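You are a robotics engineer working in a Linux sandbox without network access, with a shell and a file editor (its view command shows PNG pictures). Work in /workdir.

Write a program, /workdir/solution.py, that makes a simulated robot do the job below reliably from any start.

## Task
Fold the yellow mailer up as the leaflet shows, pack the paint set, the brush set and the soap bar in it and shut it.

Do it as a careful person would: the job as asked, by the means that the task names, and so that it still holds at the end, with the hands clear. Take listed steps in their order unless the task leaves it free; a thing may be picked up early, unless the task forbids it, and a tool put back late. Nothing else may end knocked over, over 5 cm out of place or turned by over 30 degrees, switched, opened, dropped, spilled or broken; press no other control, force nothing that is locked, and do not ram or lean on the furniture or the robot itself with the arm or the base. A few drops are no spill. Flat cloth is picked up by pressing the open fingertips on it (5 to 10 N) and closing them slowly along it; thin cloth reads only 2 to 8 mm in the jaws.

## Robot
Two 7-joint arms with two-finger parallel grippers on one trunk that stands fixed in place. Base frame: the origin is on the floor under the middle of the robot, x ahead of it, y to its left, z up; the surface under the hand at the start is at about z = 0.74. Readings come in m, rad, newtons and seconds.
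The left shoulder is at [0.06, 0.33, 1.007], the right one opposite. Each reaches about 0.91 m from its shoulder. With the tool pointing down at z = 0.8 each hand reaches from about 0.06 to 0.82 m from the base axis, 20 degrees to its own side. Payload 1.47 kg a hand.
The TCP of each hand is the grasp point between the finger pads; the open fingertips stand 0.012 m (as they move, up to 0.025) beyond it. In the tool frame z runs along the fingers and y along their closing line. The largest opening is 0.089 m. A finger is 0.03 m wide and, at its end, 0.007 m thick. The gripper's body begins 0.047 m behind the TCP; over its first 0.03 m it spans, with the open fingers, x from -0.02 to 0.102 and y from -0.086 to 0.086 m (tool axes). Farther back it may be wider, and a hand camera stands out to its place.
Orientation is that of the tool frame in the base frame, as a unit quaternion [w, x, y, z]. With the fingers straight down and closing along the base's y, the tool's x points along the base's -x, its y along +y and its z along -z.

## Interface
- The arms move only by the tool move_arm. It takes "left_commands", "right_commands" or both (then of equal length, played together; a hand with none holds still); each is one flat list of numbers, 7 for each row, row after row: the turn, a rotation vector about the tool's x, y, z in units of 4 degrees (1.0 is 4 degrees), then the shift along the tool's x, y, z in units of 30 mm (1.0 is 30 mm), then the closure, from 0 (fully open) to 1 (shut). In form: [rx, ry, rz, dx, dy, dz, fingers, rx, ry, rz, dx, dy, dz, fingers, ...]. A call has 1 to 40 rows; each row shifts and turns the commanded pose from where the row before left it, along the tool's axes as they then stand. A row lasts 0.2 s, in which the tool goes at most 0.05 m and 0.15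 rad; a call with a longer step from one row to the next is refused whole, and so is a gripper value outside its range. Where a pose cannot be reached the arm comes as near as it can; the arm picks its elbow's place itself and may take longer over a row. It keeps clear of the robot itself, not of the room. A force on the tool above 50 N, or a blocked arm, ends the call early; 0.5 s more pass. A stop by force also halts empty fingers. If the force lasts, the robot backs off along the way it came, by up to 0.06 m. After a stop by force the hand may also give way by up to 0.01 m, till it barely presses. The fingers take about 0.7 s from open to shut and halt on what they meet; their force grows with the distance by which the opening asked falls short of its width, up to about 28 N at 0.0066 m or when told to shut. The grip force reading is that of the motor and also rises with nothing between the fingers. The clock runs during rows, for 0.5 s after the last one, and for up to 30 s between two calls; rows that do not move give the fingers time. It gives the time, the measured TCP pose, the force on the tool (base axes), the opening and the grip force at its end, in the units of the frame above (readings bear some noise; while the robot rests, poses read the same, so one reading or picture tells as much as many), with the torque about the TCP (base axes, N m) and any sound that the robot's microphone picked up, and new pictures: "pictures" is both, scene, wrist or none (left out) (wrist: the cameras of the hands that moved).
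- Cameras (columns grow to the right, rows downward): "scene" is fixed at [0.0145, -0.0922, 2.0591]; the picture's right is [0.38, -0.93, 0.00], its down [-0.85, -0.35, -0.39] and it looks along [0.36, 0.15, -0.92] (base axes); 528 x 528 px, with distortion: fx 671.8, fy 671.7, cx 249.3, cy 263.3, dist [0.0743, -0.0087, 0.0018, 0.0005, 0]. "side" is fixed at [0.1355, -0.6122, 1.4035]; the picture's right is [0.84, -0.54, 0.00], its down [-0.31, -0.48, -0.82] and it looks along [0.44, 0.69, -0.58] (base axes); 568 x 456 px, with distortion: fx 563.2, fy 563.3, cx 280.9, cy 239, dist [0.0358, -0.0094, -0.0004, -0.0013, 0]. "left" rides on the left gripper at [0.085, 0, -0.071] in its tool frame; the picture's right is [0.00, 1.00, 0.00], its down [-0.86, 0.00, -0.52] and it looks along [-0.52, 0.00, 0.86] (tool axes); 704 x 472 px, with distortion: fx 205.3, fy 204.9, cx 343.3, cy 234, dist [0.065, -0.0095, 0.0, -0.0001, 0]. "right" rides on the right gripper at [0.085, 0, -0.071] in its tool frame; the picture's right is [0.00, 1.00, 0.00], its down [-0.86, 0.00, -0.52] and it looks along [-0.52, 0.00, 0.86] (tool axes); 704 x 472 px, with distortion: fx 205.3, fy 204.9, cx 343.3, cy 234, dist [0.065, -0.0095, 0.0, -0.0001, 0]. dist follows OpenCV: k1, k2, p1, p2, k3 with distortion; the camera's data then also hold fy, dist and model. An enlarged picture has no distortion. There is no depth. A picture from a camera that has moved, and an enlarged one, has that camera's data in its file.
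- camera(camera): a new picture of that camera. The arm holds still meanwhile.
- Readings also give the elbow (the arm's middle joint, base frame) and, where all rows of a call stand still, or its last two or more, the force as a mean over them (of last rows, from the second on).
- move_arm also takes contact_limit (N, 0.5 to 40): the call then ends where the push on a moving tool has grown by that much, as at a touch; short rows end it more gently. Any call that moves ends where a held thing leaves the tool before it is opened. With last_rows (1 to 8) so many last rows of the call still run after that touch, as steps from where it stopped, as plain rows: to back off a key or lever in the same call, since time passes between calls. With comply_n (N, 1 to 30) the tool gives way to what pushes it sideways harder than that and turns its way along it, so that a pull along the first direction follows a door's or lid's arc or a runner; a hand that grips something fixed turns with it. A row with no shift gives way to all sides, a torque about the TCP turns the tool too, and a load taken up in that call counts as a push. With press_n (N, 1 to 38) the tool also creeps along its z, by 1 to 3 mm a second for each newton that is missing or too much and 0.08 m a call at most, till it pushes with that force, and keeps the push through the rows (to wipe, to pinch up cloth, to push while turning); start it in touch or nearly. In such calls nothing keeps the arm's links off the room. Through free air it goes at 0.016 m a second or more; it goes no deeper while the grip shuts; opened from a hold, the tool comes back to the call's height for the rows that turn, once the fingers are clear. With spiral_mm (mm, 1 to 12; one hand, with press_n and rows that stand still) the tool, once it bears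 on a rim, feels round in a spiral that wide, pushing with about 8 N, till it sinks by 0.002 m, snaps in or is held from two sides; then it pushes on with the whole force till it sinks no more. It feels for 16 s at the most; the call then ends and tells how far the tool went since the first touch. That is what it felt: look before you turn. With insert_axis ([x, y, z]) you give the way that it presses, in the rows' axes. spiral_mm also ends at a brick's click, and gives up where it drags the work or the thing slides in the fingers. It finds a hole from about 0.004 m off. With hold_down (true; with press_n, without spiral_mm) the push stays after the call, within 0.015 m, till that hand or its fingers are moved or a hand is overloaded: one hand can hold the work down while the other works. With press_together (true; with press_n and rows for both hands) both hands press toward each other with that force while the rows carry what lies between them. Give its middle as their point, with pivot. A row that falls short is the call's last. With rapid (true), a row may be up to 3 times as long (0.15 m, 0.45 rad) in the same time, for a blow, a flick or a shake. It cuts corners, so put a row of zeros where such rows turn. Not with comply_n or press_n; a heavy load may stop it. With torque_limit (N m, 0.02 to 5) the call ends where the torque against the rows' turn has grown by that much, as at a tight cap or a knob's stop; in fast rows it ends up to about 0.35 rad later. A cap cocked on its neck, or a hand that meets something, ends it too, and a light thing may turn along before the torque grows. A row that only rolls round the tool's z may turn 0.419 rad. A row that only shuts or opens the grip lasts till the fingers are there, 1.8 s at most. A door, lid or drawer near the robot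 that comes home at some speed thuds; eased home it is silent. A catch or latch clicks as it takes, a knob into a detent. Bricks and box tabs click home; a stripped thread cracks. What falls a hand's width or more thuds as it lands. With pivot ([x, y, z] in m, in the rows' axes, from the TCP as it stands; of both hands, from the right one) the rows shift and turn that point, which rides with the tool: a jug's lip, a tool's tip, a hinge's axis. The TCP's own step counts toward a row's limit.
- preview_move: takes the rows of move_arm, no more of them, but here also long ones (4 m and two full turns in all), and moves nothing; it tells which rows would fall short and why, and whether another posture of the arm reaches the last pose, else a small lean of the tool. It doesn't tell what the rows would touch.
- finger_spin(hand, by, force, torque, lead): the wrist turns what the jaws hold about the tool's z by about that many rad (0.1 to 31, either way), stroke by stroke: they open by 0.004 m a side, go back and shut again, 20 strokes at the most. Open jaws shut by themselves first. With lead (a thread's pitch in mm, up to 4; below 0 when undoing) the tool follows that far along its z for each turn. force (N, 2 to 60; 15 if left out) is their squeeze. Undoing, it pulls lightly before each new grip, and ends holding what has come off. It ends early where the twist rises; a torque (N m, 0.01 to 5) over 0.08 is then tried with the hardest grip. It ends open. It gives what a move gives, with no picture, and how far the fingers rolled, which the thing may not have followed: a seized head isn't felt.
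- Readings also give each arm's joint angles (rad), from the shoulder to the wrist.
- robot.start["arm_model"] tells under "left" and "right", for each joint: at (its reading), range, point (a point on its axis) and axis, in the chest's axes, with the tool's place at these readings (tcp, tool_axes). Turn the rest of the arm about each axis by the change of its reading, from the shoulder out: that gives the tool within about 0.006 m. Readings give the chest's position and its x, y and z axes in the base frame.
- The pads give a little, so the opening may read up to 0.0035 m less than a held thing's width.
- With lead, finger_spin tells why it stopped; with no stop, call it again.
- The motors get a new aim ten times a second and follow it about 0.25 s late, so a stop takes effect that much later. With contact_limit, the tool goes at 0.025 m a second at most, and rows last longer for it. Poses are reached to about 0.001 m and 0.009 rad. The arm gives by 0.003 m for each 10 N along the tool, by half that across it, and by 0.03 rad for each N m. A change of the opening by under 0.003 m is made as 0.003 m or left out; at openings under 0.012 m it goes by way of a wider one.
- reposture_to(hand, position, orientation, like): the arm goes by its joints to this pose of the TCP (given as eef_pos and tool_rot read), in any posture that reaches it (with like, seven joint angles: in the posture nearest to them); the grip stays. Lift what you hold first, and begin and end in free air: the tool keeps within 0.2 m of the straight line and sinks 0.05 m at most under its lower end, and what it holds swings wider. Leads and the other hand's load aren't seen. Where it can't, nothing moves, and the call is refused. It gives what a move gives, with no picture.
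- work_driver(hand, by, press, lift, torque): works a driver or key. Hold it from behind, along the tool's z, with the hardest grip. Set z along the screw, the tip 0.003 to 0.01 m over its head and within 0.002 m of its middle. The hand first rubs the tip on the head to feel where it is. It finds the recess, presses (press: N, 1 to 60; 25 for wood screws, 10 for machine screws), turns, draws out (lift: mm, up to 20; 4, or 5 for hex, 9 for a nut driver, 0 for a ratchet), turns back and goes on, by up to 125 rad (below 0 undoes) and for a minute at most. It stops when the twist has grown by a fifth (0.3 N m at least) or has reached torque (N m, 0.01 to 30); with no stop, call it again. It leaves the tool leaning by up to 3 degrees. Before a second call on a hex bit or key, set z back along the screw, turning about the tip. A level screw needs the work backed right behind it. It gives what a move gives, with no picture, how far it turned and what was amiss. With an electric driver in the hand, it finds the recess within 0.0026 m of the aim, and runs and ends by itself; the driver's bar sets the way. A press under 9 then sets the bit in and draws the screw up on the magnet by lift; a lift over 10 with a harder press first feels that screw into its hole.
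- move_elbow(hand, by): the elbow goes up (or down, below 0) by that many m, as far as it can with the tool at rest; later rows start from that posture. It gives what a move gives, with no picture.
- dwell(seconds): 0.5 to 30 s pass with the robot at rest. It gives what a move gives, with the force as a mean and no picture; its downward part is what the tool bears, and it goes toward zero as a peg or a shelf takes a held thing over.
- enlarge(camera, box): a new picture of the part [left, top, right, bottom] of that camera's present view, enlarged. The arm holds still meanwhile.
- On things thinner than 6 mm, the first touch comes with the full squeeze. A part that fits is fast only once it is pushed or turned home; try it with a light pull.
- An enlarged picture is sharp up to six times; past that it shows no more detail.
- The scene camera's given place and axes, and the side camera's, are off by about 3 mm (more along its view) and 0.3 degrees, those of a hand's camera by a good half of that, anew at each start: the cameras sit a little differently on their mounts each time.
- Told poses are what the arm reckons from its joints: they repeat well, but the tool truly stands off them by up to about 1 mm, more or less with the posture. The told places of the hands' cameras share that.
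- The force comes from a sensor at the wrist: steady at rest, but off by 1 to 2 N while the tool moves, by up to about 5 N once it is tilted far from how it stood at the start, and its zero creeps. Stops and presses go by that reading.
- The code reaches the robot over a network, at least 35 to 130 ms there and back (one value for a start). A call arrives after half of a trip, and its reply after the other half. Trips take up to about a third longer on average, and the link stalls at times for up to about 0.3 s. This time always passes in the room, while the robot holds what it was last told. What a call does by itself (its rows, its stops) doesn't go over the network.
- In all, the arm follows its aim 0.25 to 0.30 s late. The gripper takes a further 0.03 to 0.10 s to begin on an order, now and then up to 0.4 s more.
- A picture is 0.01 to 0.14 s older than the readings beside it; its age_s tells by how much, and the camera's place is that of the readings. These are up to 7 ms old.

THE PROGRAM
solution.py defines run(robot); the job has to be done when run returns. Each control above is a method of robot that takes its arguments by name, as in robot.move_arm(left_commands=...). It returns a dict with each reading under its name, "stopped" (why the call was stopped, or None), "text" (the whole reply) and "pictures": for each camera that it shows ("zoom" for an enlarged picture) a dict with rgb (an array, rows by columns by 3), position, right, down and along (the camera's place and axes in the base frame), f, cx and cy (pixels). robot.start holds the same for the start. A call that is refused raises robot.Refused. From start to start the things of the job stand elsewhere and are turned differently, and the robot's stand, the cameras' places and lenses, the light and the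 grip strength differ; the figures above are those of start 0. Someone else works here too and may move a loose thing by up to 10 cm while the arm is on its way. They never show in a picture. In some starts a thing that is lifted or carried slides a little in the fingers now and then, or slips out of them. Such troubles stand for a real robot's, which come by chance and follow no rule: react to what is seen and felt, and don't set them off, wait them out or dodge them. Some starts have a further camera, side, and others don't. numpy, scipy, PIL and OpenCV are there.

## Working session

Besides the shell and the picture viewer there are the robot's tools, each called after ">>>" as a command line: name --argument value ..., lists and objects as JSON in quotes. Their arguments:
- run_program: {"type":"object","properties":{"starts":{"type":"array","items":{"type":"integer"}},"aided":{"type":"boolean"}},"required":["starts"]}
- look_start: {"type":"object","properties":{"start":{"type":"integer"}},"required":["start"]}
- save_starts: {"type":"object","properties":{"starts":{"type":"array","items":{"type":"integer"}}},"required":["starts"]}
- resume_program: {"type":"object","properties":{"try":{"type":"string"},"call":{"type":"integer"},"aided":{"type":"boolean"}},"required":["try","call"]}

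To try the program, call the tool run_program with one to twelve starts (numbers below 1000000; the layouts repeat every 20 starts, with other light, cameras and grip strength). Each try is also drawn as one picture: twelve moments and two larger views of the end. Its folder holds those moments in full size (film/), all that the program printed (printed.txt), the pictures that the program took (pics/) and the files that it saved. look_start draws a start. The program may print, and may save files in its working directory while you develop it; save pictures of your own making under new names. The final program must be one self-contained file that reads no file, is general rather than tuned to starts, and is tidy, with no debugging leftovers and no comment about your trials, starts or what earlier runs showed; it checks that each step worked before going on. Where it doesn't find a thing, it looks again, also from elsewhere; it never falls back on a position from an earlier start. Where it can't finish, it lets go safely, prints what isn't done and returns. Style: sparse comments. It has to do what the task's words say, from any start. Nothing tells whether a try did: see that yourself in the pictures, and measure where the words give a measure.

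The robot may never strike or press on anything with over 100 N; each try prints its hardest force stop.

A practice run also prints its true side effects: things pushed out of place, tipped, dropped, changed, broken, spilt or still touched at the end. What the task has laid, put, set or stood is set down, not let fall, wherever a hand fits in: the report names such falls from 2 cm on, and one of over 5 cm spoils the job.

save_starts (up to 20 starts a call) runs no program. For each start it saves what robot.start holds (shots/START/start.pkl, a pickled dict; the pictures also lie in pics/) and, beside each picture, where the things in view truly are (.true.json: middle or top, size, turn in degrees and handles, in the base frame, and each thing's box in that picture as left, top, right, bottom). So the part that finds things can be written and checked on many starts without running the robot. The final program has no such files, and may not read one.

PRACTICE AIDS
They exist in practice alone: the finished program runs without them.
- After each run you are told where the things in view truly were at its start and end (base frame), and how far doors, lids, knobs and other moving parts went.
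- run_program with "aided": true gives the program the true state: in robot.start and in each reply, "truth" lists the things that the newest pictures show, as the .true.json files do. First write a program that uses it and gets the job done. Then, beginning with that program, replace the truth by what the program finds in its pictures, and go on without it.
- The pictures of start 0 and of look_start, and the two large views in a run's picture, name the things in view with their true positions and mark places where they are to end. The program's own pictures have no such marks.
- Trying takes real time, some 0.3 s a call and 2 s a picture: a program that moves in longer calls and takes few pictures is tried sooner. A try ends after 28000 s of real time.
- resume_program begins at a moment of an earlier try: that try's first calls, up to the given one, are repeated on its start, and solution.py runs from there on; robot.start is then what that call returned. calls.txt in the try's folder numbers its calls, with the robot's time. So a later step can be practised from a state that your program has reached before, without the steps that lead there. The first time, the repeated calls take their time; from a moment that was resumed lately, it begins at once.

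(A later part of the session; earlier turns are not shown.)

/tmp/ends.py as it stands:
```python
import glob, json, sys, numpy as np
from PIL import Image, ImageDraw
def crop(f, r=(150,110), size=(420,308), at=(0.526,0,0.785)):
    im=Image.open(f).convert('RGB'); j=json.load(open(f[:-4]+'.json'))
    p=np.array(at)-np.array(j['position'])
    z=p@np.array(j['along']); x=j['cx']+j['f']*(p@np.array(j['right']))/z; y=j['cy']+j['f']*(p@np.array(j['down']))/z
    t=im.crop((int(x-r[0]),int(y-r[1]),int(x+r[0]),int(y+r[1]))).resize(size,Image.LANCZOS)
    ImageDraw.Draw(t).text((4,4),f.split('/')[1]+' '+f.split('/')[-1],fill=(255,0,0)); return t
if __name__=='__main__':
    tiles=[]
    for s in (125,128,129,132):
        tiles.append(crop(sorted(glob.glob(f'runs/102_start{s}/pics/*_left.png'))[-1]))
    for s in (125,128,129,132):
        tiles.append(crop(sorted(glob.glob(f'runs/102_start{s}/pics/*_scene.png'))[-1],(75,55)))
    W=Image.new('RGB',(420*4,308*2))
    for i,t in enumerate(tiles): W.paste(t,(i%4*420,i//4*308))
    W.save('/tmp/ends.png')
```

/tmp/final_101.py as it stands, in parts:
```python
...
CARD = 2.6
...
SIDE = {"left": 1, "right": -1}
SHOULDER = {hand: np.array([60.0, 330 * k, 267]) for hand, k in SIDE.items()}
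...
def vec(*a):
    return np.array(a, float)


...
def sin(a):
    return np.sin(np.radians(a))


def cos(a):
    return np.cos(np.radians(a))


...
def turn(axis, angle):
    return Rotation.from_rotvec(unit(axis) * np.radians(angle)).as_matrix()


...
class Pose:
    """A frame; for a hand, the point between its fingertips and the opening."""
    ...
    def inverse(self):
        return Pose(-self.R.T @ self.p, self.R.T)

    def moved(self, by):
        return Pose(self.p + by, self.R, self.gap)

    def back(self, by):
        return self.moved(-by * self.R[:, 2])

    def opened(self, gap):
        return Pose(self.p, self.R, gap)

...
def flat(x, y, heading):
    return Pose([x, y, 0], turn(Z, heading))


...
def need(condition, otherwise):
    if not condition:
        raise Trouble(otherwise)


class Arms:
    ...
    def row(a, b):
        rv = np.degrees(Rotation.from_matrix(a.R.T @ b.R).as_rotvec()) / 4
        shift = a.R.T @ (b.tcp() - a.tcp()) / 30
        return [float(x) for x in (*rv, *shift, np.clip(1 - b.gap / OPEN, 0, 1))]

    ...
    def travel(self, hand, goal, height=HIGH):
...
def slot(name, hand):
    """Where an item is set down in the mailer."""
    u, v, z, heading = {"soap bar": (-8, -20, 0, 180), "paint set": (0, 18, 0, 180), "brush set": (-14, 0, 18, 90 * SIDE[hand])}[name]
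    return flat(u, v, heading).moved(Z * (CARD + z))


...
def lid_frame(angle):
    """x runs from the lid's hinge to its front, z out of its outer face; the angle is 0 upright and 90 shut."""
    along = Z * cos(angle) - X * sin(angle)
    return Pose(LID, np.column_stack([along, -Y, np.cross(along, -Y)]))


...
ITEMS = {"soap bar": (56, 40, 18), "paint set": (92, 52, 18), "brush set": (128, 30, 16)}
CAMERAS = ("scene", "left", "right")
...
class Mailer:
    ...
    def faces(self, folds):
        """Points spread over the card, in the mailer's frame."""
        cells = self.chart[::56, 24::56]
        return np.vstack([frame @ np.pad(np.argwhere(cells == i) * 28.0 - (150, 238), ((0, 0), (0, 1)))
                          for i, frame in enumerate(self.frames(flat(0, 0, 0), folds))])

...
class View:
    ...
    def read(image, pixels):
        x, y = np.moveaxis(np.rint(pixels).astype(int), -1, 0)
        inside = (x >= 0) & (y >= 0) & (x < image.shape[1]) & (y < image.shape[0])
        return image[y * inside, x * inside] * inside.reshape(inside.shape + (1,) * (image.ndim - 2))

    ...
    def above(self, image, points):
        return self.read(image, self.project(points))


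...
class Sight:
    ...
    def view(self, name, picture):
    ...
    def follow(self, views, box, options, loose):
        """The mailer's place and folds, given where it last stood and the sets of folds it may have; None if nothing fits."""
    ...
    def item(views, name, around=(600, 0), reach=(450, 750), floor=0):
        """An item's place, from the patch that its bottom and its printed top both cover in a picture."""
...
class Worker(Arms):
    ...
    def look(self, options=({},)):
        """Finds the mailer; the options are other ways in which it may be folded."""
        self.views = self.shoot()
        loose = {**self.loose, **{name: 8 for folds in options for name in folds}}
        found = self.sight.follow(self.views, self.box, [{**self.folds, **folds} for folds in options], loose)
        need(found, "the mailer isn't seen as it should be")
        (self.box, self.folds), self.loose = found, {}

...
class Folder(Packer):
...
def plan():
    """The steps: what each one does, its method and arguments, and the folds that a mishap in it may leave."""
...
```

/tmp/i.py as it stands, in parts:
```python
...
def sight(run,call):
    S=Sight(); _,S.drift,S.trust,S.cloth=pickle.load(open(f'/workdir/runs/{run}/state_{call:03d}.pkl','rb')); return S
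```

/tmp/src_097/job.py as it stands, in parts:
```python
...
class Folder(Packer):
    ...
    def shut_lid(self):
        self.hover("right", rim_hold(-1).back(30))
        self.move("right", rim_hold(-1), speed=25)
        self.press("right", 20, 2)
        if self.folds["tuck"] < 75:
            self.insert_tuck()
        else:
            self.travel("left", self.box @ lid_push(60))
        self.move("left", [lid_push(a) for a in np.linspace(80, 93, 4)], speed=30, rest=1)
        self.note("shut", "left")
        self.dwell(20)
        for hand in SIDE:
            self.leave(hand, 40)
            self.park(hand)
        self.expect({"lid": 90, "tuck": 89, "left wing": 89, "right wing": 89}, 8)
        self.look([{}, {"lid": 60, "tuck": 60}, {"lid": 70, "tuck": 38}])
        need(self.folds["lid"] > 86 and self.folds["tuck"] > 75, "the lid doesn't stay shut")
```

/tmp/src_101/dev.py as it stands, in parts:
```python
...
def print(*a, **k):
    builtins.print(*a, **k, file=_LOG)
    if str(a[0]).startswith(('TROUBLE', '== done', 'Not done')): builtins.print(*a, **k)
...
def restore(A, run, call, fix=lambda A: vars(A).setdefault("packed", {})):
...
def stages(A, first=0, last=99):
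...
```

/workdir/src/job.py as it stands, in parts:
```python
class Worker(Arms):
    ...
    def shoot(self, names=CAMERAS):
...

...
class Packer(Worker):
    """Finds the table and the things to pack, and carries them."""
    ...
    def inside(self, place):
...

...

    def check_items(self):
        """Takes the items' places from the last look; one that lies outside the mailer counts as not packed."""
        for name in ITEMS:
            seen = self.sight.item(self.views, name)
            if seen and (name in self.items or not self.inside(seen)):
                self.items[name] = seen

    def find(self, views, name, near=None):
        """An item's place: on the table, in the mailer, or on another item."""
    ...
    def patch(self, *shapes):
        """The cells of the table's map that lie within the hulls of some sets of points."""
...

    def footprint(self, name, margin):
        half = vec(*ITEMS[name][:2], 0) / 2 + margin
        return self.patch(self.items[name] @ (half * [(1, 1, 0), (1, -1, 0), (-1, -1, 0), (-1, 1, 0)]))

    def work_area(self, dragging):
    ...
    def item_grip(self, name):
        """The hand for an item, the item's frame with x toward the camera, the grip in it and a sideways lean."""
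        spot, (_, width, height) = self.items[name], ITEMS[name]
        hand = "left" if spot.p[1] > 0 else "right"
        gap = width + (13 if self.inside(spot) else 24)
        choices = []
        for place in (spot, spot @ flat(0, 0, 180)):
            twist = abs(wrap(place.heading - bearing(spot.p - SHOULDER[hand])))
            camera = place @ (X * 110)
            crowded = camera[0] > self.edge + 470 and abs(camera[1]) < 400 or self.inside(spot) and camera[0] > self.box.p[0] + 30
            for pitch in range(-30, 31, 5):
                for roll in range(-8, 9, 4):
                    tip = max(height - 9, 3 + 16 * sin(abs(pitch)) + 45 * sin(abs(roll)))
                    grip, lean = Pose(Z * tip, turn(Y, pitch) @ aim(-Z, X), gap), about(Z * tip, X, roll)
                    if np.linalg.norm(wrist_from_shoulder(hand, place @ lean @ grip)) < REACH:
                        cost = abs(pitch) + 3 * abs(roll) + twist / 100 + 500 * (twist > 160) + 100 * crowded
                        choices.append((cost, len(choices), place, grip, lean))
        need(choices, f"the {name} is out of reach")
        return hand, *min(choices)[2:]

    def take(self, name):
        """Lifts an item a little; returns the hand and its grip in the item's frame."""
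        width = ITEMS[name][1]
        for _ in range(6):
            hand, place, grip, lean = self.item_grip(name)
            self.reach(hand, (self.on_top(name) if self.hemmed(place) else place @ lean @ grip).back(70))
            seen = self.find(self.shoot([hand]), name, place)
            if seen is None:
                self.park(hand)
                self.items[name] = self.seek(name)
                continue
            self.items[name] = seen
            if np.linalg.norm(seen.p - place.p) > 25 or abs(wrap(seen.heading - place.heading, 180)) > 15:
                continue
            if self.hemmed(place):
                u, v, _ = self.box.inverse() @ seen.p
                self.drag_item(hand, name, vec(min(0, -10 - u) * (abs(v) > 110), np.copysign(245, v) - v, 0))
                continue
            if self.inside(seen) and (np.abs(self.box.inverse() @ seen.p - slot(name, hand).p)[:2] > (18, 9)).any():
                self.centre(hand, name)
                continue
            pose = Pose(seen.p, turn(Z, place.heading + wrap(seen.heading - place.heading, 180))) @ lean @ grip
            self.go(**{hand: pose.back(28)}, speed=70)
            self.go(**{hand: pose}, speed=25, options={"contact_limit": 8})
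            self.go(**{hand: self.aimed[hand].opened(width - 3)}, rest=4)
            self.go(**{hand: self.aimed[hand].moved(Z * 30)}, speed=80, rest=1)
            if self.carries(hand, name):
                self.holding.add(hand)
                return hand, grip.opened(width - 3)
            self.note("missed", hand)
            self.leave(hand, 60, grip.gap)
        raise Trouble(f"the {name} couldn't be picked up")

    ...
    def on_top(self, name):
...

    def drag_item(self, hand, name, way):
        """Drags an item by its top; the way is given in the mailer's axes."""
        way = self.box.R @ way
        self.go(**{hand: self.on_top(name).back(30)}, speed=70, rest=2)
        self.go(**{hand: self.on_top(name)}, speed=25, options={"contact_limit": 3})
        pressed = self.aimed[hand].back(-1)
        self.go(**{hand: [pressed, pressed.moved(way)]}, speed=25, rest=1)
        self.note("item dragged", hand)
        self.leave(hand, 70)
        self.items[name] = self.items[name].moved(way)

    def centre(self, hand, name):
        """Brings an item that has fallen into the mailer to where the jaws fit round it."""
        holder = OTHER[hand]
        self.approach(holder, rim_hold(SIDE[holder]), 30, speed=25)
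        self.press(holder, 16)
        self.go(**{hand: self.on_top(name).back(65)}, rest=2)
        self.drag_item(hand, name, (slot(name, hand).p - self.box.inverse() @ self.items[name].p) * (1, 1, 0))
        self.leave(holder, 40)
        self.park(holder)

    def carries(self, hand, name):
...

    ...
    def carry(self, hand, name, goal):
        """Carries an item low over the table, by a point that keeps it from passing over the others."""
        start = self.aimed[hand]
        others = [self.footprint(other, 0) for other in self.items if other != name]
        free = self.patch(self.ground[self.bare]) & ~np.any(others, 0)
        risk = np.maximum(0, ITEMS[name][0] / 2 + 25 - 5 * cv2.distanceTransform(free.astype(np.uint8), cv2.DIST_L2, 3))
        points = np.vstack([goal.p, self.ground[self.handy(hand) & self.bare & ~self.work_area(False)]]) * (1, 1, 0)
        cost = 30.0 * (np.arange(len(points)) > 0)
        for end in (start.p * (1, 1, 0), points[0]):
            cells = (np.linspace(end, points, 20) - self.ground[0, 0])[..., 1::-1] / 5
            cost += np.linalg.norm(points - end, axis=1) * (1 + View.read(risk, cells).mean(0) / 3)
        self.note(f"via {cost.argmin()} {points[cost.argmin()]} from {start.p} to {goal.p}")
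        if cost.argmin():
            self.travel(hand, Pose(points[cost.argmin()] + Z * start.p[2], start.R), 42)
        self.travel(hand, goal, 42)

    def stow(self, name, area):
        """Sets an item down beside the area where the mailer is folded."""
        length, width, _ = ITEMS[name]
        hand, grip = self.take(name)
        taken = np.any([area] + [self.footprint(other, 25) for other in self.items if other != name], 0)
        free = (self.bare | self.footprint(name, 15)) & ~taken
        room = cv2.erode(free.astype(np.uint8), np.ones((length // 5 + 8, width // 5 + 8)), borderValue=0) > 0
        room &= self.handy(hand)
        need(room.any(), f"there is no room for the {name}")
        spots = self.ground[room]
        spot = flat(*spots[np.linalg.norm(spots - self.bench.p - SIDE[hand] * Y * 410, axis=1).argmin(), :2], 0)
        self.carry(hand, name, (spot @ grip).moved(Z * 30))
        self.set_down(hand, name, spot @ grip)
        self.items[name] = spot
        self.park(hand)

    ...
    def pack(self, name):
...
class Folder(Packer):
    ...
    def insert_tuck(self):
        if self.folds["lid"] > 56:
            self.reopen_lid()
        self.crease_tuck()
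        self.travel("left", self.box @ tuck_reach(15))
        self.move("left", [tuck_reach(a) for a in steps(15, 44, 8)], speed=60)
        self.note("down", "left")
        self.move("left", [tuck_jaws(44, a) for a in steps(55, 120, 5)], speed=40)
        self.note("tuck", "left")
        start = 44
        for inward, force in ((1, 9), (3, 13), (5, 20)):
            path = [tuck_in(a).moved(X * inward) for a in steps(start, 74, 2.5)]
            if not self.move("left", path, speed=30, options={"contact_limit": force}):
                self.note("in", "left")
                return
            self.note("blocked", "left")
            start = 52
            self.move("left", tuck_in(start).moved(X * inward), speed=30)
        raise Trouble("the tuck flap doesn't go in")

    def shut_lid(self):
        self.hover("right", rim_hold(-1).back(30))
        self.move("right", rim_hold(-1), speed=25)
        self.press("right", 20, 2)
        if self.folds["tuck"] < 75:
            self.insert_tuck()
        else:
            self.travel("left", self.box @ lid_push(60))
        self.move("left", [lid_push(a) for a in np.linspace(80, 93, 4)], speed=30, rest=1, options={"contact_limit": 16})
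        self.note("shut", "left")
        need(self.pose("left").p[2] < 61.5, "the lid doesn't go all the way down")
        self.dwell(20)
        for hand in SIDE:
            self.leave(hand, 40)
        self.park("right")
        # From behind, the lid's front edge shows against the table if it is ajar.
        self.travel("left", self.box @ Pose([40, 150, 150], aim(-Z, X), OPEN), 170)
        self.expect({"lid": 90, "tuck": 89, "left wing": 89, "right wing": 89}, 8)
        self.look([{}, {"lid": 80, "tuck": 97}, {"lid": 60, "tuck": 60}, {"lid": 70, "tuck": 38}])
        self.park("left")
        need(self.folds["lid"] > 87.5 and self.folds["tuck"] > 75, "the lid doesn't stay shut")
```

```bash
cd /workdir && cat > dev/replay.py <<'E'
"""Offline replay of a final-build run's pictures through the program's vision (motion is faked)."""
import sys, glob, json, pickle, importlib.util, numpy as np
from PIL import Image
np.set_printoptions(precision=1, suppress=True, linewidth=200)
def load(path):
    spec=importlib.util.spec_from_file_location('S', path); S=importlib.util.module_from_spec(spec); spec.loader.exec_module(S); return S
def pic(f):
    j=json.load(open(f[:-4]+'.json')); j={k:(np.array(v) if isinstance(v,list) else v) for k,v in j.items()}; j['rgb']=np.array(Image.open(f).convert('RGB')); j['file']=f; return j
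class Done(Exception): pass
def make(S, run):
    fs=sorted(f for f in glob.glob(f'/workdir/runs/{run}/pics/*.png') if 'side' not in f)
    start={f.split('_')[-1][:-4]:pic(f) for f in fs if '/000_' in f}; fs=[f for f in fs if '/000_' not in f]
    class R:
        Refused=RuntimeError
    R.start={'pictures':start}
    for h in S.SIDE: R.start.update({h+'_tool_rot':[0,0,1,0],h+'_eef_pos':np.array([.4,.2*S.SIDE[h],1.07]),h+'_finger_gap':.0887,h+'_ft_force':[0,0,0],h+'_joint angles':S.REST,h+'_grip_force':0})
    A=S.Folder(R); A.fs=fs
    def call(name,**k):
        if name=='camera':
            if not fs or not fs[0].endswith(k['camera']+'.png'): raise Done(f'desync {fs[:1]} {k}')
            return {'pictures':{k['camera']:pic(fs.pop(0))}}
    def go(speed=0,spin=0,rest=0,options=None,**paths):
        for h,p in paths.items():
            for q in (p if isinstance(p,list) else [p]): A.aimed[h]=q if q.gap is not None else q.opened(A.aimed[h].gap)
        A.clicks=1
    A.call,A.go,A.pose,A.gap,A.carries,A.press=call,go,lambda h:A.aimed[h],lambda h:3,lambda h,n:True,lambda *a:None
    real=S.need; S.need=lambda c,m: real(c or not any(w in m for w in ('seen','stay shut','reach')),m)
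    return A
E
cat > /tmp/lid2.py <<'E'
import sys; sys.path.insert(0,'/workdir/dev')
from replay import *
from multiprocessing import Pool
def one(run):
    S=load('/tmp/final_101.py'); A=make(S,run); look=A.look; out=[]
    def lk(options=({},)):
        st=(A.box.p,A.box.heading,dict(A.folds),dict(A.loose),A.sight.drift.copy(),A.sight.trust.copy(),A.sight.cloth) if A.box else None
        look(options)
        if len(options)==4 and A.folds['left wing']>70:
            pickle.dump((st,[v.picture['file'] for v in A.views]),open(f'/tmp/fin_{run}.pkl','wb')); out.append(f"lid {A.folds['lid']:.1f} tuck {A.folds['tuck']:.0f} back {A.folds['back']:.1f} drift {A.sight.drift[6:12]}"); raise Done('ok')
    A.look=lk
    try:
        for s in S.plan(): getattr(A,s[1])(*s[2])
    except (Done,S.Trouble) as e: out.append(str(e)[:80])
    return run+' '+' '.join(out)
runs=['102_start%d'%s for s in (125,129,132,126,133,134,135)]+['101_start%d'%s for s in (115,116,117,118,120,121,123)]
with Pool(7) as p: print('\n'.join(p.map(one,runs)))
E
OMP_NUM_THREADS=1 python3 /tmp/lid2.py
```

```text
102_start125 lid 81.1 tuck 97 back 91.4 drift [ 1.1 -0.1  0.8 -0.2  0.1 -0.2] ok
102_start129 lid 80.8 tuck 97 back 91.4 drift [-0.4 -0.4  0.2 -0.1  0.2  0.1] ok
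102_start132 lid 81.1 tuck 97 back 91.2 drift [-0.7 -0.3 -0.5 -0.2  0.  -0. ] ok
102_start126 lid 90.0 tuck 89 back 91.4 drift [-0.2 -1.1  0.5 -0.  -0.1  0. ] ok
102_start133 lid 90.4 tuck 89 back 91.0 drift [ 1.3  0.6  1.1 -0.2  0.2  0. ] ok
102_start134 lid 90.1 tuck 89 back 91.5 drift [-0.2  0.3 -2.4 -0.   0.1  0.1] ok
102_start135 desync ['/workdir/runs/102_start135/pics/301_left.png'] {'camera': 'scene'}
101_start115 lid 90.0 tuck 89 back 91.0 drift [-0.4 -0.4 -5.7 -0.   0.1  0.1] ok
101_start116 lid 90.2 tuck 89 back 91.3 drift [-0.4  0.4 -0.  -0.2 -0.1  0.2] ok
101_start117 lid 90.5 tuck 89 back 90.4 drift [-0.3  0.9 -1.4 -0.2  0.   0.1] ok
101_start118 desync ['/workdir/runs/101_start118/pics/274_left.png'] {'camera': 'scene'}
101_start120 lid 90.0 tuck 89 back 90.7 drift [ 1.  -0.1  0.5 -0.2  0.1  0. ] ok
101_start121 lid 90.0 tuck 89 back 91.2 drift [ 0.9  0.8  1.6 -0.1  0.2 -0. ] ok
101_start123 lid 89.8 tuck 89 back 91.3 drift [ 0.   0.7  1.5 -0.1  0.2 -0.2] ok
```

```bash
cd /workdir && python3 - <<'E'
import sys; sys.path.insert(0,'/tmp')
from ends import *
fs=['029','269','272','280','282','291']
W=Image.new('RGB',(500*3,335*2))
for i,n in enumerate(fs):
    t=Image.open(f'runs/102_start127/pics/{n}_left.png').convert('RGB').resize((500,335)); ImageDraw.Draw(t).text((4,4),n,fill=(255,0,0)); W.paste(t,(i%3*500,i//3*335))
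W.save('/tmp/a.png')
E
```

```text
(no output)
```

View /tmp/a.png

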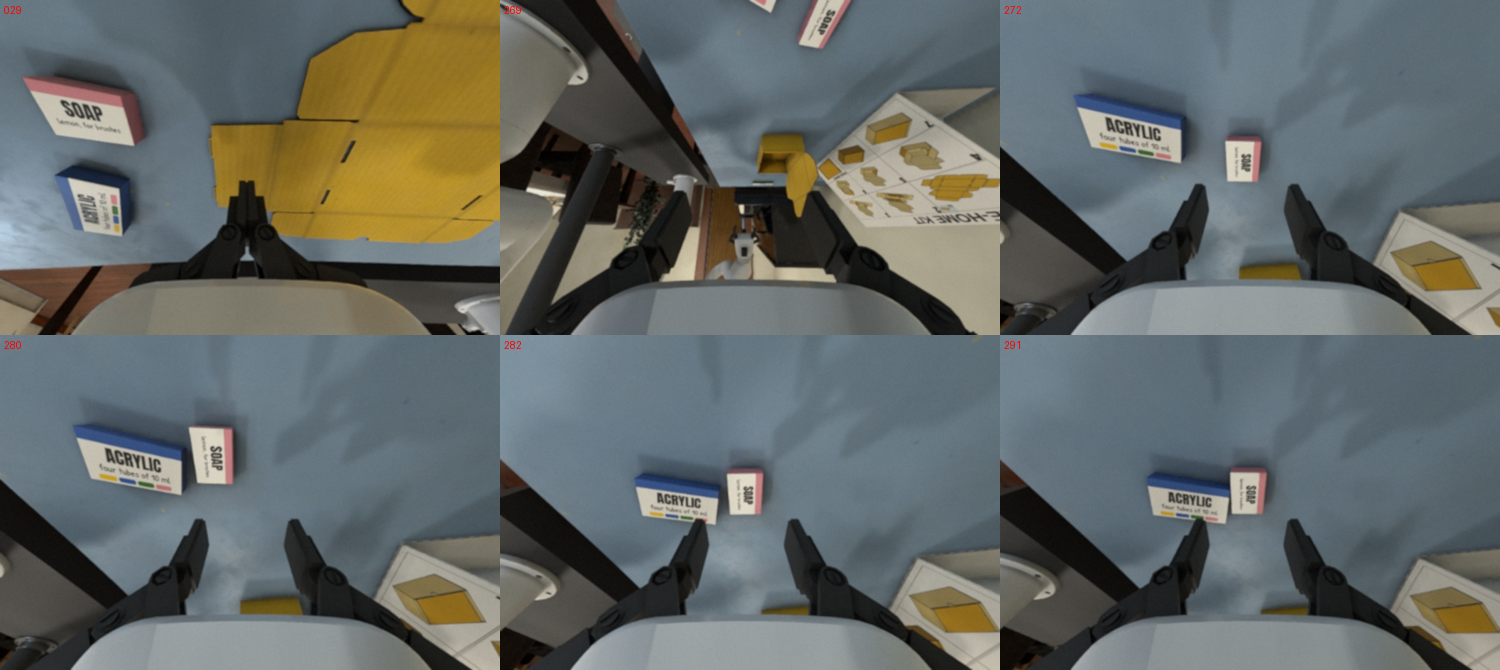

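```bash
cd /workdir && cat > /tmp/lid3.py <<'E'
import sys; sys.path.insert(0,'/workdir/dev')
from replay import *
from multiprocessing import Pool
S=load('/tmp/final_101.py')
def one(f):
    s=S.Sight(); d=pickle.load(open(f,'rb'))
    if isinstance(d,dict):
        box=S.flat(*d['box'][0][:2],d['box'][1]); folds,loose,s.drift,s.trust,s.cloth=d['folds'],d['loose'],d['drift'],d['trust'],d['cloth']; V=[s.view(n,p) for n,p in d['pictures'].items()]
    else:
        (p,h,folds,loose,s.drift,s.trust,s.cloth),files=d; box=S.flat(*p[:2],h); V=[s.view(x.split('_')[-1][:-4],pic(x)) for x in files]
    opts=[{},{"lid": 60, "tuck": 60}, {"lid": 70, "tuck": 38}]
    b,F=s.follow(V,box,[{**folds,**o} for o in opts],{**loose,'lid':8,'tuck':8})
    v=V[1]; row=lambda m,x: v.above(m,b@S.lid_frame(90)@[(x,y,1.3) for y in range(0,61,4)]).mean()
    return f"{f[-28:]} lid {F['lid']:.1f} "+' '.join(f'{row(v.label,x)*9.9:.0f}' for x in range(104,134,2))+' | '+' '.join(f'{row(v.pale,x)*9.9:.0f}' for x in range(104,134,2))
fs=sorted(glob.glob('/tmp/fin_*.pkl'))+['runs/100_start86/look_070.pkl','runs/099_start86/look_070.pkl']
print(list(range(104,134,2)))
with Pool(7) as p: print('\n'.join(p.map(one,fs)))
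E
OMP_NUM_THREADS=1 python3 /tmp/lid3.py
```

```text
[104, 106, 108, 110, 112, 114, 116, 118, 120, 122, 124, 126, 128, 130, 132]
/tmp/fin_101_start115.pkl lid 90.0 10 10 10 4 0 0 0 0 0 0 0 0 0 0 0 | 10 10 10 7 0 0 0 1 1 4 7 2 0 0 0
/tmp/fin_101_start116.pkl lid 90.2 10 10 10 2 0 0 0 1 1 0 1 8 2 0 0 | 10 10 10 2 0 0 0 1 1 3 8 6 0 0 0
/tmp/fin_101_start117.pkl lid 90.5 10 10 10 8 0 0 0 0 1 0 0 4 0 0 0 | 10 10 10 8 0 0 0 1 1 1 9 7 0 0 0
/tmp/fin_101_start120.pkl lid 90.0 10 10 10 10 0 0 0 0 0 0 0 0 1 0 0 | 10 10 10 10 0 0 0 1 1 1 6 8 2 0 0
/tmp/fin_101_start121.pkl lid 90.0 10 10 10 4 0 0 0 1 1 0 1 7 0 0 0 | 10 10 10 4 0 0 0 1 1 4 8 6 0 0 0
/tmp/fin_101_start123.pkl lid 89.8 10 10 10 10 3 0 0 0 1 1 0 7 1 0 0 | 10 10 10 10 3 0 0 0 1 2 9 4 0 0 0
/tmp/fin_102_start125.pkl lid 89.4 10 10 10 10 4 0 0 0 0 1 0 0 3 4 4 | 10 10 10 10 4 0 0 0 1 2 2 8 6 0 1
/tmp/fin_102_start126.pkl lid 90.0 10 10 10 10 0 0 0 0 1 1 0 4 2 0 0 | 10 10 10 10 0 0 0 0 1 1 7 8 1 0 0
/tmp/fin_102_start129.pkl lid 90.0 10 10 10 10 0 0 0 0 0 0 0 0 0 0 0 | 10 10 10 10 0 0 0 0 0 0 0 0 0 0 0
/tmp/fin_102_start132.pkl lid 89.7 10 10 10 10 3 0 0 0 0 0 0 0 0 0 0 | 10 10 10 10 5 0 0 0 1 2 2 8 7 7 10
/tmp/fin_102_start133.pkl lid 90.4 10 10 10 0 0 0 0 0 1 0 0 6 1 0 0 | 10 10 10 0 0 0 0 1 1 1 9 8 0 0 0
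/tmp/fin_102_start134.pkl lid 90.1 10 10 10 4 0 0 0 0 0 0 0 1 2 0 0 | 10 10 10 4 0 0 0 0 1 2 9 7 0 0 0
uns/100_start86/look_070.pkl lid 90.4 10 10 10 4 0 0 0 0 1 0 0 1 0 0 0 | 10 10 10 4 0 0 0 1 1 2 8 3 0 0 0
uns/099_start86/look_070.pkl lid 89.9 9 10 10 10 10 10 10 8 0 0 0 0 1 4 0 | 10 10 10 10 10 10 10 8 0 0 0 0 10 3 0
```

```bash
cd /workdir && python3 - <<'E'
p='src/job.py'; s=open(p).read()
def rep(a,b):
    global s
    assert s.count(a)==1,(s.count(a),a); s=s.replace(a,b)
rep('''        # From behind, the lid's front edge shows against the table if it is ajar.
        self.travel("left"''','''        self.travel("left"''')
rep('''self.look([{}, {"lid": 80, "tuck": 97}, {"lid": 60''','''self.look([{}, {"lid": 60''')
rep('''        need(self.folds["lid"] > 87.5 and self.folds["tuck"] > 75, "the lid doesn't stay shut")''',
'''        # Seen from behind, the label of a lid that is ajar covers the place of the shut lid's yellow rim.
        view, rim = self.views[CAMERAS.index("left")], lid_frame(90) @ [(116, y, CARD / 2) for y in range(0, 61, 4)]
        need(self.folds["tuck"] > 75 and view.above(view.label, self.box @ rim).mean() < 0.5, "the lid doesn't stay shut")''')
rep('''    def check_items(self):
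        """Takes the items' places from the last look; one that lies outside the mailer counts as not packed."""
        for name in ITEMS:
            seen = self.sight.item(self.views, name)''','''    def check_items(self, views=None):
        """Takes the items' places from the last look; one that lies outside the mailer counts as not packed."""
        for name in ITEMS:
            seen = self.sight.item(views or self.views, name)''')
rep('''    def footprint(self, name, margin):
        half = vec(*ITEMS[name][:2], 0) / 2 + margin
        return self.patch(self.items[name] @ (half * [(1, 1, 0), (1, -1, 0), (-1, -1, 0), (-1, 1, 0)]))
''','''    def oblong(self, place, length, width):
        return self.patch(place @ (vec(length, width, 0) / 2 * [(1, 1, 0), (1, -1, 0), (-1, -1, 0), (-1, 1, 0)]))

    def footprint(self, name, margin):
        return self.oblong(self.items[name], *np.add(ITEMS[name][:2], 2 * margin))

    def neighbours(self, name, margin=0):
        return np.any([self.footprint(other, margin) for other in self.items if other != name], 0)

    def free_ground(self, name):
        return self.patch(self.ground[self.bare]) & ~self.neighbours(name)

    def crowded(self, name):
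        """Whether another item lies where a finger would come down."""
        spot = self.items[name]
        return spot.p[2] < 5 and (self.oblong(spot, 34, ITEMS[name][1] + 42) & self.neighbours(name)).any()

    def way_out(self, hand, name):
        """The best way to slide an item, so that the fingers find room beside it."""
        spot, (length, width, _) = self.items[name], ITEMS[name]
        taken = ~self.free_ground(name) | self.patch(self.box @ self.sight.mailer.faces(self.folds))
        choices = []
        for way in (far * vec(cos(a), sin(a), 0) for far in (40, 65, 90) for a in range(0, 360, 30)):
            halfway, end = spot @ flat(*way[:2] / 2, 0), spot @ flat(*way[:2], 0)
            needed = self.oblong(halfway, length, width) | self.oblong(end, length + 20, width + 70)
            awkward = abs(np.linalg.norm((end.p - SHOULDER[hand])[:2]) - 450)
            choices.append((10 * (needed & taken).sum() + np.linalg.norm(way) + abs(way[1]) + awkward / 2, *(end.p - spot.p)))
        return vec(*min(choices)[1:])
''')
rep('''            crowded = camera[0]''','''            cramped = camera[0]''')
rep('''100 * crowded''','''100 * cramped''')
rep('''        width = ITEMS[name][1]
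        for _ in range(6):''','''        width, blocked = ITEMS[name][1], None
        for _ in range(8):''')
rep('''            seen = self.find(self.shoot([hand]), name, place)
''','''            views = self.shoot([hand])
            seen = self.find(views, name, place)
''')
rep('''self.drag_item(hand, name, vec(min(0, -10 - u)''','''self.drag_item(hand, name, self.box.R @ vec(min(0, -10 - u)''')
rep('''            pose = Pose(seen.p, turn(Z, place.heading''','''            if not self.inside(seen) and (self.crowded(name) or blocked and np.linalg.norm(seen.p - blocked.p) < 10):
                self.check_items(views)
                self.drag_item(hand, name, self.way_out(hand, name))
                continue
            pose = Pose(seen.p, turn(Z, place.heading''')
rep('''            self.go(**{hand: self.aimed[hand].opened(width - 3)}, rest=4)
            self.go(**{hand: self.aimed[hand].moved(Z * 30)}, speed=80, rest=1)
            if self.carries(hand, name):
                self.holding.add(hand)
                return hand, grip.opened(width - 3)
''','''            if self.inside(seen) or self.pose(hand).p[2] < pose.p[2] + 5:
                self.go(**{hand: self.aimed[hand].opened(width - 3)}, rest=4)
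                self.go(**{hand: self.aimed[hand].moved(Z * 30)}, speed=80, rest=1)
                if self.carries(hand, name):
                    self.holding.add(hand)
                    return hand, grip.opened(width - 3)
            else:
                blocked = seen
''')
rep('''        """Drags an item by its top; the way is given in the mailer's axes."""
        way = self.box.R @ way
        self.go(**{hand: self.on_top(name).back(30)}, speed=70, rest=2)
        self.go(**{hand: self.on_top(name)}, speed=25, options={"contact_limit": 3})
        pressed = self.aimed[hand].back(-1)
''','''        """Drags an item by its top."""
        touch = Pose(self.on_top(name).p, self.aimed[hand].R, 0)
        self.go(**{hand: touch.back(30)}, speed=70, rest=2)
        self.go(**{hand: touch}, speed=25, options={"contact_limit": 3})
        pressed = self.aimed[hand].moved(-Z * 1.7)
''')
rep('''(slot(name, hand).p - self.box.inverse() @ self.items[name].p) * (1, 1, 0))''','''(self.box @ slot(name, hand).p - self.items[name].p) * (1, 1, 0))''')
rep('''        others = [self.footprint(other, 0) for other in self.items if other != name]
        free = self.patch(self.ground[self.bare]) & ~np.any(others, 0)
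        risk = np.maximum(0, ITEMS[name][0] / 2 + 25 - 5 * cv2.distanceTransform(free.astype(np.uint8), cv2.DIST_L2, 3))''',
'''        clearance = 5 * cv2.distanceTransform(self.free_ground(name).astype(np.uint8), cv2.DIST_L2, 3)
        risk = np.maximum(0, ITEMS[name][0] / 2 + 25 - clearance)''')
rep('''        taken = np.any([area] + [self.footprint(other, 25) for other in self.items if other != name], 0)
        free = (self.bare | self.footprint(name, 15)) & ~taken
''','''        free = (self.bare | self.footprint(name, 15)) & ~area & ~self.neighbours(name, 25)
''')
open(p,'w').write(s)
E
./mkfinal /tmp/f2.py && cat > /tmp/st127.py <<'E'
import sys; sys.path.insert(0,'/workdir/dev')
from replay import *
S=load('/tmp/f2.py'); A=make(S,'102_start127')
for s in S.plan():
    if s[1]=='pack': break
    getattr(A,s[1])(*s[2])
print(A.fs[0], {n:(p.p,p.heading) for n,p in A.items.items()}, A.box.p)
def _pack(v):
    if isinstance(v, S.Pose): return ('Pose', v.p, v.R, v.gap)
    return {k: _pack(x) for k, x in v.items()} if isinstance(v, dict) else v
d={k:_pack(v) for k,v in vars(A).items() if k not in ('robot','last','sight','views','fs','aimed') and not callable(v)}
pickle.dump((d,A.sight.drift,A.sight.trust,A.sight.cloth),open('/workdir/runs/102_start127/state_239.pkl','wb'))
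calls=iter([False]); A.carries=lambda h,n: next(calls,True)
A.drag_item=lambda h,n,w: (print('drag',n,A.items[n].p,w,A.items['paint set'].p), sys.exit())
A.pack('soap bar')
E
python3 /tmp/st127.py; OMP_NUM_THREADS=1 python3 <(sed 's#/tmp/final_101.py#/tmp/f2.py#; s/len(options)==4/len(options)==3/; s/; raise Done(.ok.)//' /tmp/lid2.py) 2>&1 | tail -15
```

```text
1530 lines
/workdir/runs/102_start127/pics/272_left.png {'soap bar': (array([512.2, 375.1,   0. ]), np.float64(79.99201965332031)), 'paint set': (array([403.1, 425. ,   0. ]), np.float64(156.19405364990234)), 'brush set': (array([ 524.2, -414.8,    0. ]), np.float64(0.0))} [523.    1.6   0. ]
drag soap bar [484.  418.4   0. ] [12.7 63.7  0. ] [400.6 422.9   0. ]
102_start125 lid 89.4 tuck 89 back 91.4 drift [ 1.1 -0.1  0.8 -0.2  0.1 -0.2]
102_start129 lid 90.0 tuck 89 back 91.3 drift [-0.4 -0.4  0.2 -0.1  0.2  0.1]
102_start132 lid 89.7 tuck 89 back 91.1 drift [-0.7 -0.3 -0.5 -0.2  0.  -0. ]
102_start126 lid 90.0 tuck 89 back 91.4 drift [-0.2 -1.1  0.5 -0.  -0.1  0. ]
102_start133 lid 90.4 tuck 89 back 91.0 drift [ 1.3  0.6  1.1 -0.2  0.2  0. ]
102_start134 lid 90.1 tuck 89 back 91.5 drift [-0.2  0.3 -2.4 -0.   0.1  0.1]
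102_start135 desync ['/workdir/runs/102_start135/pics/301_left.png'] {'camera': 'scene'}
101_start115 lid 90.0 tuck 89 back 91.0 drift [-0.4 -0.4 -5.7 -0.   0.1  0.1]
101_start116 lid 90.2 tuck 89 back 91.3 drift [-0.4  0.4 -0.  -0.2 -0.1  0.2]
101_start117 lid 90.5 tuck 89 back 90.4 drift [-0.3  0.9 -1.4 -0.2  0.   0.1]
101_start118 desync ['/workdir/runs/101_start118/pics/274_left.png'] {'camera': 'scene'}
101_start120 lid 90.0 tuck 89 back 90.7 drift [ 1.  -0.1  0.5 -0.2  0.1  0. ]
101_start121 lid 90.0 tuck 89 back 91.2 drift [ 0.9  0.8  1.6 -0.1  0.2 -0. ]
101_start123 lid 89.8 tuck 89 back 91.3 drift [ 0.   0.7  1.5 -0.1  0.2 -0.2]
```

```bash
cd /workdir && (cat <<'E'
def trial(A):
    restore(A, '102_start127', 239); PEEK[0] = {'item dragged', 'missed'}
    drag = Packer.drag_item
    def d(s, h, n, w):
        P = lambda tag: (s.shoot(['scene', h]), print('   ', tag, n, w, *[f"{k} {vec(*TR[k]['centre']) * 1e3 - Z * 740} {TR[k]['yaw']}" for k in ITEMS if k in TR]))
        P('before'); drag(s, h, n, w); P('after')
    Packer.drag_item = d
    stages(A, 7, 11)
E
) | ./mk && echo ok
```

```text
ok
```

>>> resume_program --try "102_start127" --call 239 --aided true

```text
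start 127: the program ran to its end; ended at 858 s after 202 calls; force stops 0; side effects: none; picture: runs/103_start127/film.png
truly, at the start (base frame, m): yellow mailer middle [0.434, 0.061, 0.741], turned -92.0 degrees; paint set middle [0.402, 0.424, 0.749], turned -21.0 degrees; yellow mailer inside top [0.438, 0.061, 0.743], turned -92.0 degrees; brush set middle [0.354, -0.272, 0.748], turned -60.0 degrees; soap bar middle [0.509, 0.372, 0.749], turned -100.0 degrees; yellow mailer left inner wall middle [0.442, 0.255, 0.741], turned to 0.0 degrees (shut 90.0, open 0.0); yellow mailer left wall top middle [0.44, 0.221, 0.741], turned to 0.0 degrees (shut 90.0, open 0.0); yellow mailer left outer wall middle [0.439, 0.186, 0.741], turned to 0.0 degrees (shut 90.0, open 0.0); yellow mailer right wall top middle [0.427, -0.098, 0.741], turned to 0.0 degrees (shut 90.0, open 0.0); yellow mailer right outer wall middle [0.428, -0.064, 0.741], turned to 0.0 degrees (shut 90.0, open 0.0); yellow mailer right inner wall middle [0.426, -0.133, 0.741], turned to 0.0 degrees (shut 90.0, open 0.0); yellow mailer right back ear middle [0.52, -0.06, 0.741], turned to 0.0 degrees (shut 90.0, open 0.0); yellow mailer left front ear middle [0.347, 0.182, 0.741], turned to -0.0 degrees (shut 90.0, open 0.0); yellow mailer right front ear middle [0.337, -0.052, 0.741], turned to -0.0 degrees (shut 90.0, open 0.0); yellow mailer left back ear middle [0.53, 0.175, 0.741], turned to 0.0 degrees (shut 90.0, open 0.0); yellow mailer back wall middle [0.527, 0.057, 0.741], turned to -0.0 degrees (shut 90.0, open 0.0)
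truly, at the end (base frame, m): yellow mailer middle [0.524, -0.003, 0.741], turned -90.0 degrees; paint set middle [0.52, 0.014, 0.752], turned -179.0 degrees; yellow mailer inside top [0.528, -0.003, 0.743], turned -90.0 degrees; brush set middle [0.512, -0.003, 0.769], turned -89.0 degrees; soap bar middle [0.519, -0.054, 0.752], turned 0.0 degrees; yellow mailer right wall top middle [0.525, -0.093, 0.804], turned to 93.0 degrees (shut 90.0, open 0.0); yellow mailer left wall top middle [0.523, 0.088, 0.804], turned to 92.8 degrees (shut 90.0, open 0.0); yellow mailer right front ear middle [0.49, -0.093, 0.772], turned to 89.5 degrees (shut 90.0, open 0.0); yellow mailer left front ear middle [0.489, 0.087, 0.772], turned to 89.5 degrees (shut 90.0, open 0.0); yellow mailer right outer wall middle [0.525, -0.096, 0.773], turned to 89.6 degrees (shut 90.0, open 0.0); yellow mailer right lid wing middle [0.525, -0.085, 0.78], turned to 89.0 degrees (shut 90.0, open 0.0); yellow mailer left outer wall middle [0.523, 0.091, 0.773], turned to 89.6 degrees (shut 90.0, open 0.0); yellow mailer right inner wall middle [0.525, -0.089, 0.773], turned to 86.3 degrees (shut 90.0, open 0.0); yellow mailer left lid wing middle [0.523, 0.08, 0.78], turned to 89.0 degrees (shut 90.0, open 0.0); yellow mailer left inner wall middle [0.523, 0.084, 0.773], turned to 86.6 degrees (shut 90.0, open 0.0); yellow mailer right back ear middle [0.558, -0.092, 0.771], turned to 89.6 degrees (shut 90.0, open 0.0)
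truly, parts that move: yellow mailer left inner wall turns from 90 (shut) to 0 (open) degrees: 0 at the start, 0 to 108.7 on the way, 86.6 at the end; yellow mailer left wall top turns from 90 (shut) to 0 (open) degrees: 0 at the start, 0 to 98.4 on the way, 92.8 at the end; yellow mailer left outer wall turns from 90 (shut) to 0 (open) degrees: 0 at the start, 0 to 90.4 on the way, 89.6 at the end; yellow mailer right wall top turns from 90 (shut) to 0 (open) degrees: 0 at the start, 0 to 98.2 on the way, 93 at the end; yellow mailer right outer wall turns from 90 (shut) to 0 (open) degrees: 0 at the start, 0 to 92 on the way, 89.6 at the end; yellow mailer right inner wall turns from 90 (shut) to 0 (open) degrees: 0 at the start, 0 to 109.3 on the way, 86.3 at the end; yellow mailer right back ear turns from 90 (shut) to 0 (open) degrees: 0 at the start, -1.2 to 151 on the way, 89.6 at the end; yellow mailer left front ear turns from 90 (shut) to 0 (open) degrees: -0 at the start, -0.3 to 148.7 on the way, 89.5 at the end
== done 441 mishaps ['#307 stopped in row 6 (left hand): the held thing left ', '#348 stopped in row 11 (right hand): the held thing lef']
```

```bash
cd /workdir && cut -c1-200 runs/103_start127/log.txt | grep -v " q \[" | head -40; grep -n "look\|shut" runs/103_start127/log.txt | tail -3 | cut -c1-160
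```

```text
== 7 ('pack', ('soap bar',)) #239 t492 48:07
   missed #245 l [-10.6 370.   16.8] g64.4 F[-0.5 -0.8  1.2] r [-122.8 -373.8  275.9] g88.8 F[-0.1 -1.1  0.2] [521.   1.   0.] back:89.2 front:89.3 lbe:89.5 lfe:89.5 li:86.5 lo:89.6 lt:92.8 rt:93.1 TA
    before soap bar [11.6 64.   0. ] soap bar [484. 419.   9.] -100.0 paint set [402. 424.   9.] -21.0 brush set [ 521. -410.    8.] 0.0
   item dragged #258 l [-25.4 479.8  16.3] g0.0 F[-0.1 -2.5  2.8] r [-122.8 -373.9  275.9] g88.8 F[-0.1 -1.3  0.5] [521.   1.   0.] lbe:89.5 lfe:89.5 li:86.5 lo:89.6 lt:92.8 rfe:89.5 ri:86.3 ro:89.6 r
    after soap bar [11.6 64.   0. ] soap bar [495. 482.   9.] -100.0 paint set [402. 424.   9.] -21.0 brush set [ 521. -410.    8.] 0.0
   via 3156 [510. 435.   0.] from [495.6 480.6  42. ] to [501.9 281.5  45. ] #268
  look #274 0.91 [522.3  -0.2   0.3] err [ 1.3 -1.2  0.3]  li:86/90 lt:93 ri:86/90
   slid [ -2.2  -3.  -34.7] true [ 0.3  0.2 11.3] #275
   down soap bar #278 l [ -5.9 -20.5  10.3] g40.0 F[-0.2 -0.6  0.2]
 #284 reposture left [ 0.1 -0.3 -0.5  2.3  0.4  1.4  1.1]
  look #287 0.95 [522.9  -3.    0.5] err [ 1.9 -1.   0.5]  li:86/90 lt:93 ri:86/90 rt:93/90
== 8 ('pack', ('paint set',)) #287 t560 49:15
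 #293 t574 l [399.  423.   39.4] e[ 0.  -0.   0.6] a0.4 F[-0.2 -0.3 -0.7] g47.6 stopped in row 3 (left hand): the held thing left the tool; the commanded pose is now the measured one
   missed #296 l [-120.4  427.1   38.1] g47.6 F[ 0.1 -0.6 -0.3] r [-124.3 -368.6  276. ] g88.8 F[ 0.1 -1.3  0.5] [521.  -2.   0.] lbe:89.5 lfe:89.5 li:86.5 lo:89.6 lt:92.8 rfe:89.5 ri:86.3 ro:89.6 rt:
   via 0 [500.5 276.8   0. ] from [396.8 421.7  42. ] to [500.5 276.8  45. ] #305
 #307 t592 l [500.9 269.4  44.2] e[-0.1 57.5 -0.7] a120.6 F[ 0.1 -0.7 -0.4] g48.8 stopped in row 6 (left hand): the held thing left the tool; the commanded pose is now the measured one
pack: stopped in row 6 (left hand): the held thing left the tool; the commanded pose is now the measured one
  MISHAP #307 l [500.9 269.4  44.2] g48.8 F[ 0.1 -0.7 -0.4] [ 0.6  0.2 -0.5  2.3  0.1  0.6  1.1] r [ 401.8 -372.7  275.9] g88.8 F[ 0.  -1.4  0.3] [-0.  -0.3 -0.4  2.2  0.4  1.5  1.1]
   truly li:86 lt:93 ri:86 soap bar [517. -54.  12.] paint set [503. 274.   9.] brush set [ 521. -410.    8.]
  look #317 0.93 [522.7  -2.6   0.5] err [ 1.7 -0.6  0.5]  li:86/90 lt:93 ri:86/90 rt:93/90
   via 0 [500.5 277.2   0. ] from [504.2 287.2  42. ] to [500.5 277.2  45. ] #324
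  look #329 0.96 [522.4  -3.1   0.6] err [ 1.4 -1.1  0.6]  li:86/90 lt:93 ri:86/90
   slid [ -6.1  -1.4 -36.3] true [-1.3  0.1 13.7] #330
   down paint set #333 l [-5.8 18.   9.4] g52.0 F[ 0.  -0.3 -1.1]
  look #340 0.94 [522.9  -2.9   0.5] err [ 1.9 -0.9  0.5]  li:86/90 lt:93 ri:86/90 rt:93/90
== 9 ('pack', ('brush set',)) #340 t638 50:27
   via 0 [ 505.3 -283.1    0. ] from [ 518.5 -411.5   42. ] to [ 505.3 -283.1   45. ] #347
 #348 t654 r [ 508.2 -310.6   45. ] e[  2.8 -27.4  -0. ] a18.6 F[-0.8 -1.7  0.5] g26.4 stopped in row 11 (right hand): the held thing left the tool; the commanded pose is now the measured one
pack: stopped in row 11 (right hand): the held thing left the tool; the commanded pose is now the measured one
  MISHAP #348 l [399.6 369.6 264.6] g88.8 F[-0.7  0.6 -0.4] [-0.3 -0.3 -0.2  2.2  0.5  1.5  1. ] r [ 508.2 -310.6   45. ] g26.4 F[-0.8 -1.7  0.5] [ 0.4  0.2 -0.4  2.3  0.1  0.6  1.2]
   truly ri:86 rt:93 soap bar [517. -54.  12.] paint set [517.  14.  12.] brush set [ 512. -334.    8.]
  look #358 0.89 [522.8  -2.8   0.4] err [ 1.8 -0.8  0.4]  li:86/90 lt:93 ri:86/90 rt:93/90
   via 0 [ 504.9 -283.     0. ] from [ 511.  -334.4   42. ] to [ 504.9 -283.    45. ] #365
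  look #370 0.84 [522.8  -3.3   0.6] err [ 1.8 -1.3  0.6]  li:86/90 ri:86/90 rt:93/90
   slid [ -3.   -2.2 -37.8] true [-0.2  0.4 10.2] #371
   down brush set #374 r [-13.5   0.6  26.4] g30.0 F[-0.2 -1.4  2.7]
 #379 reposture right [ 0.1 -0.3 -0.5  2.3  0.4  1.4  1.1]
  look #382 0.95 [522.7  -2.9   0.4] err [ 1.7 -0.9  0.4]  li:86/90 lt:93 ri:86/90 rt:93/90
== 10 ('fold_wings', ()) #382 t690 51:17
  look #387 0.95 [522.7  -2.7   0.4] err [ 1.7 -0.7  0.4]  lt:93 ri:86/90 rt:93/90
56:  look #427 0.90 [525.   -2.7   0.1] err [1.  0.3 0.1]  lw:87 lid:42 ri:86/90 rt:93/90 tuck:52
60:   shut #432 l [-57.7  48.1  58. ] g66.4 F[1.1 0.9 3. ]
61:  look #440 0.92 [525.4  -3.2   0.2] err [ 1.4 -0.2  0.2]  li:87/90 lt:93 rt:93/90
```

```bash
cd /workdir && ./mkfinal && cp solution.py /tmp/final_104.py && rm -rf /tmp/src_104 && cp -r src /tmp/src_104
```

```text
1530 lines
```

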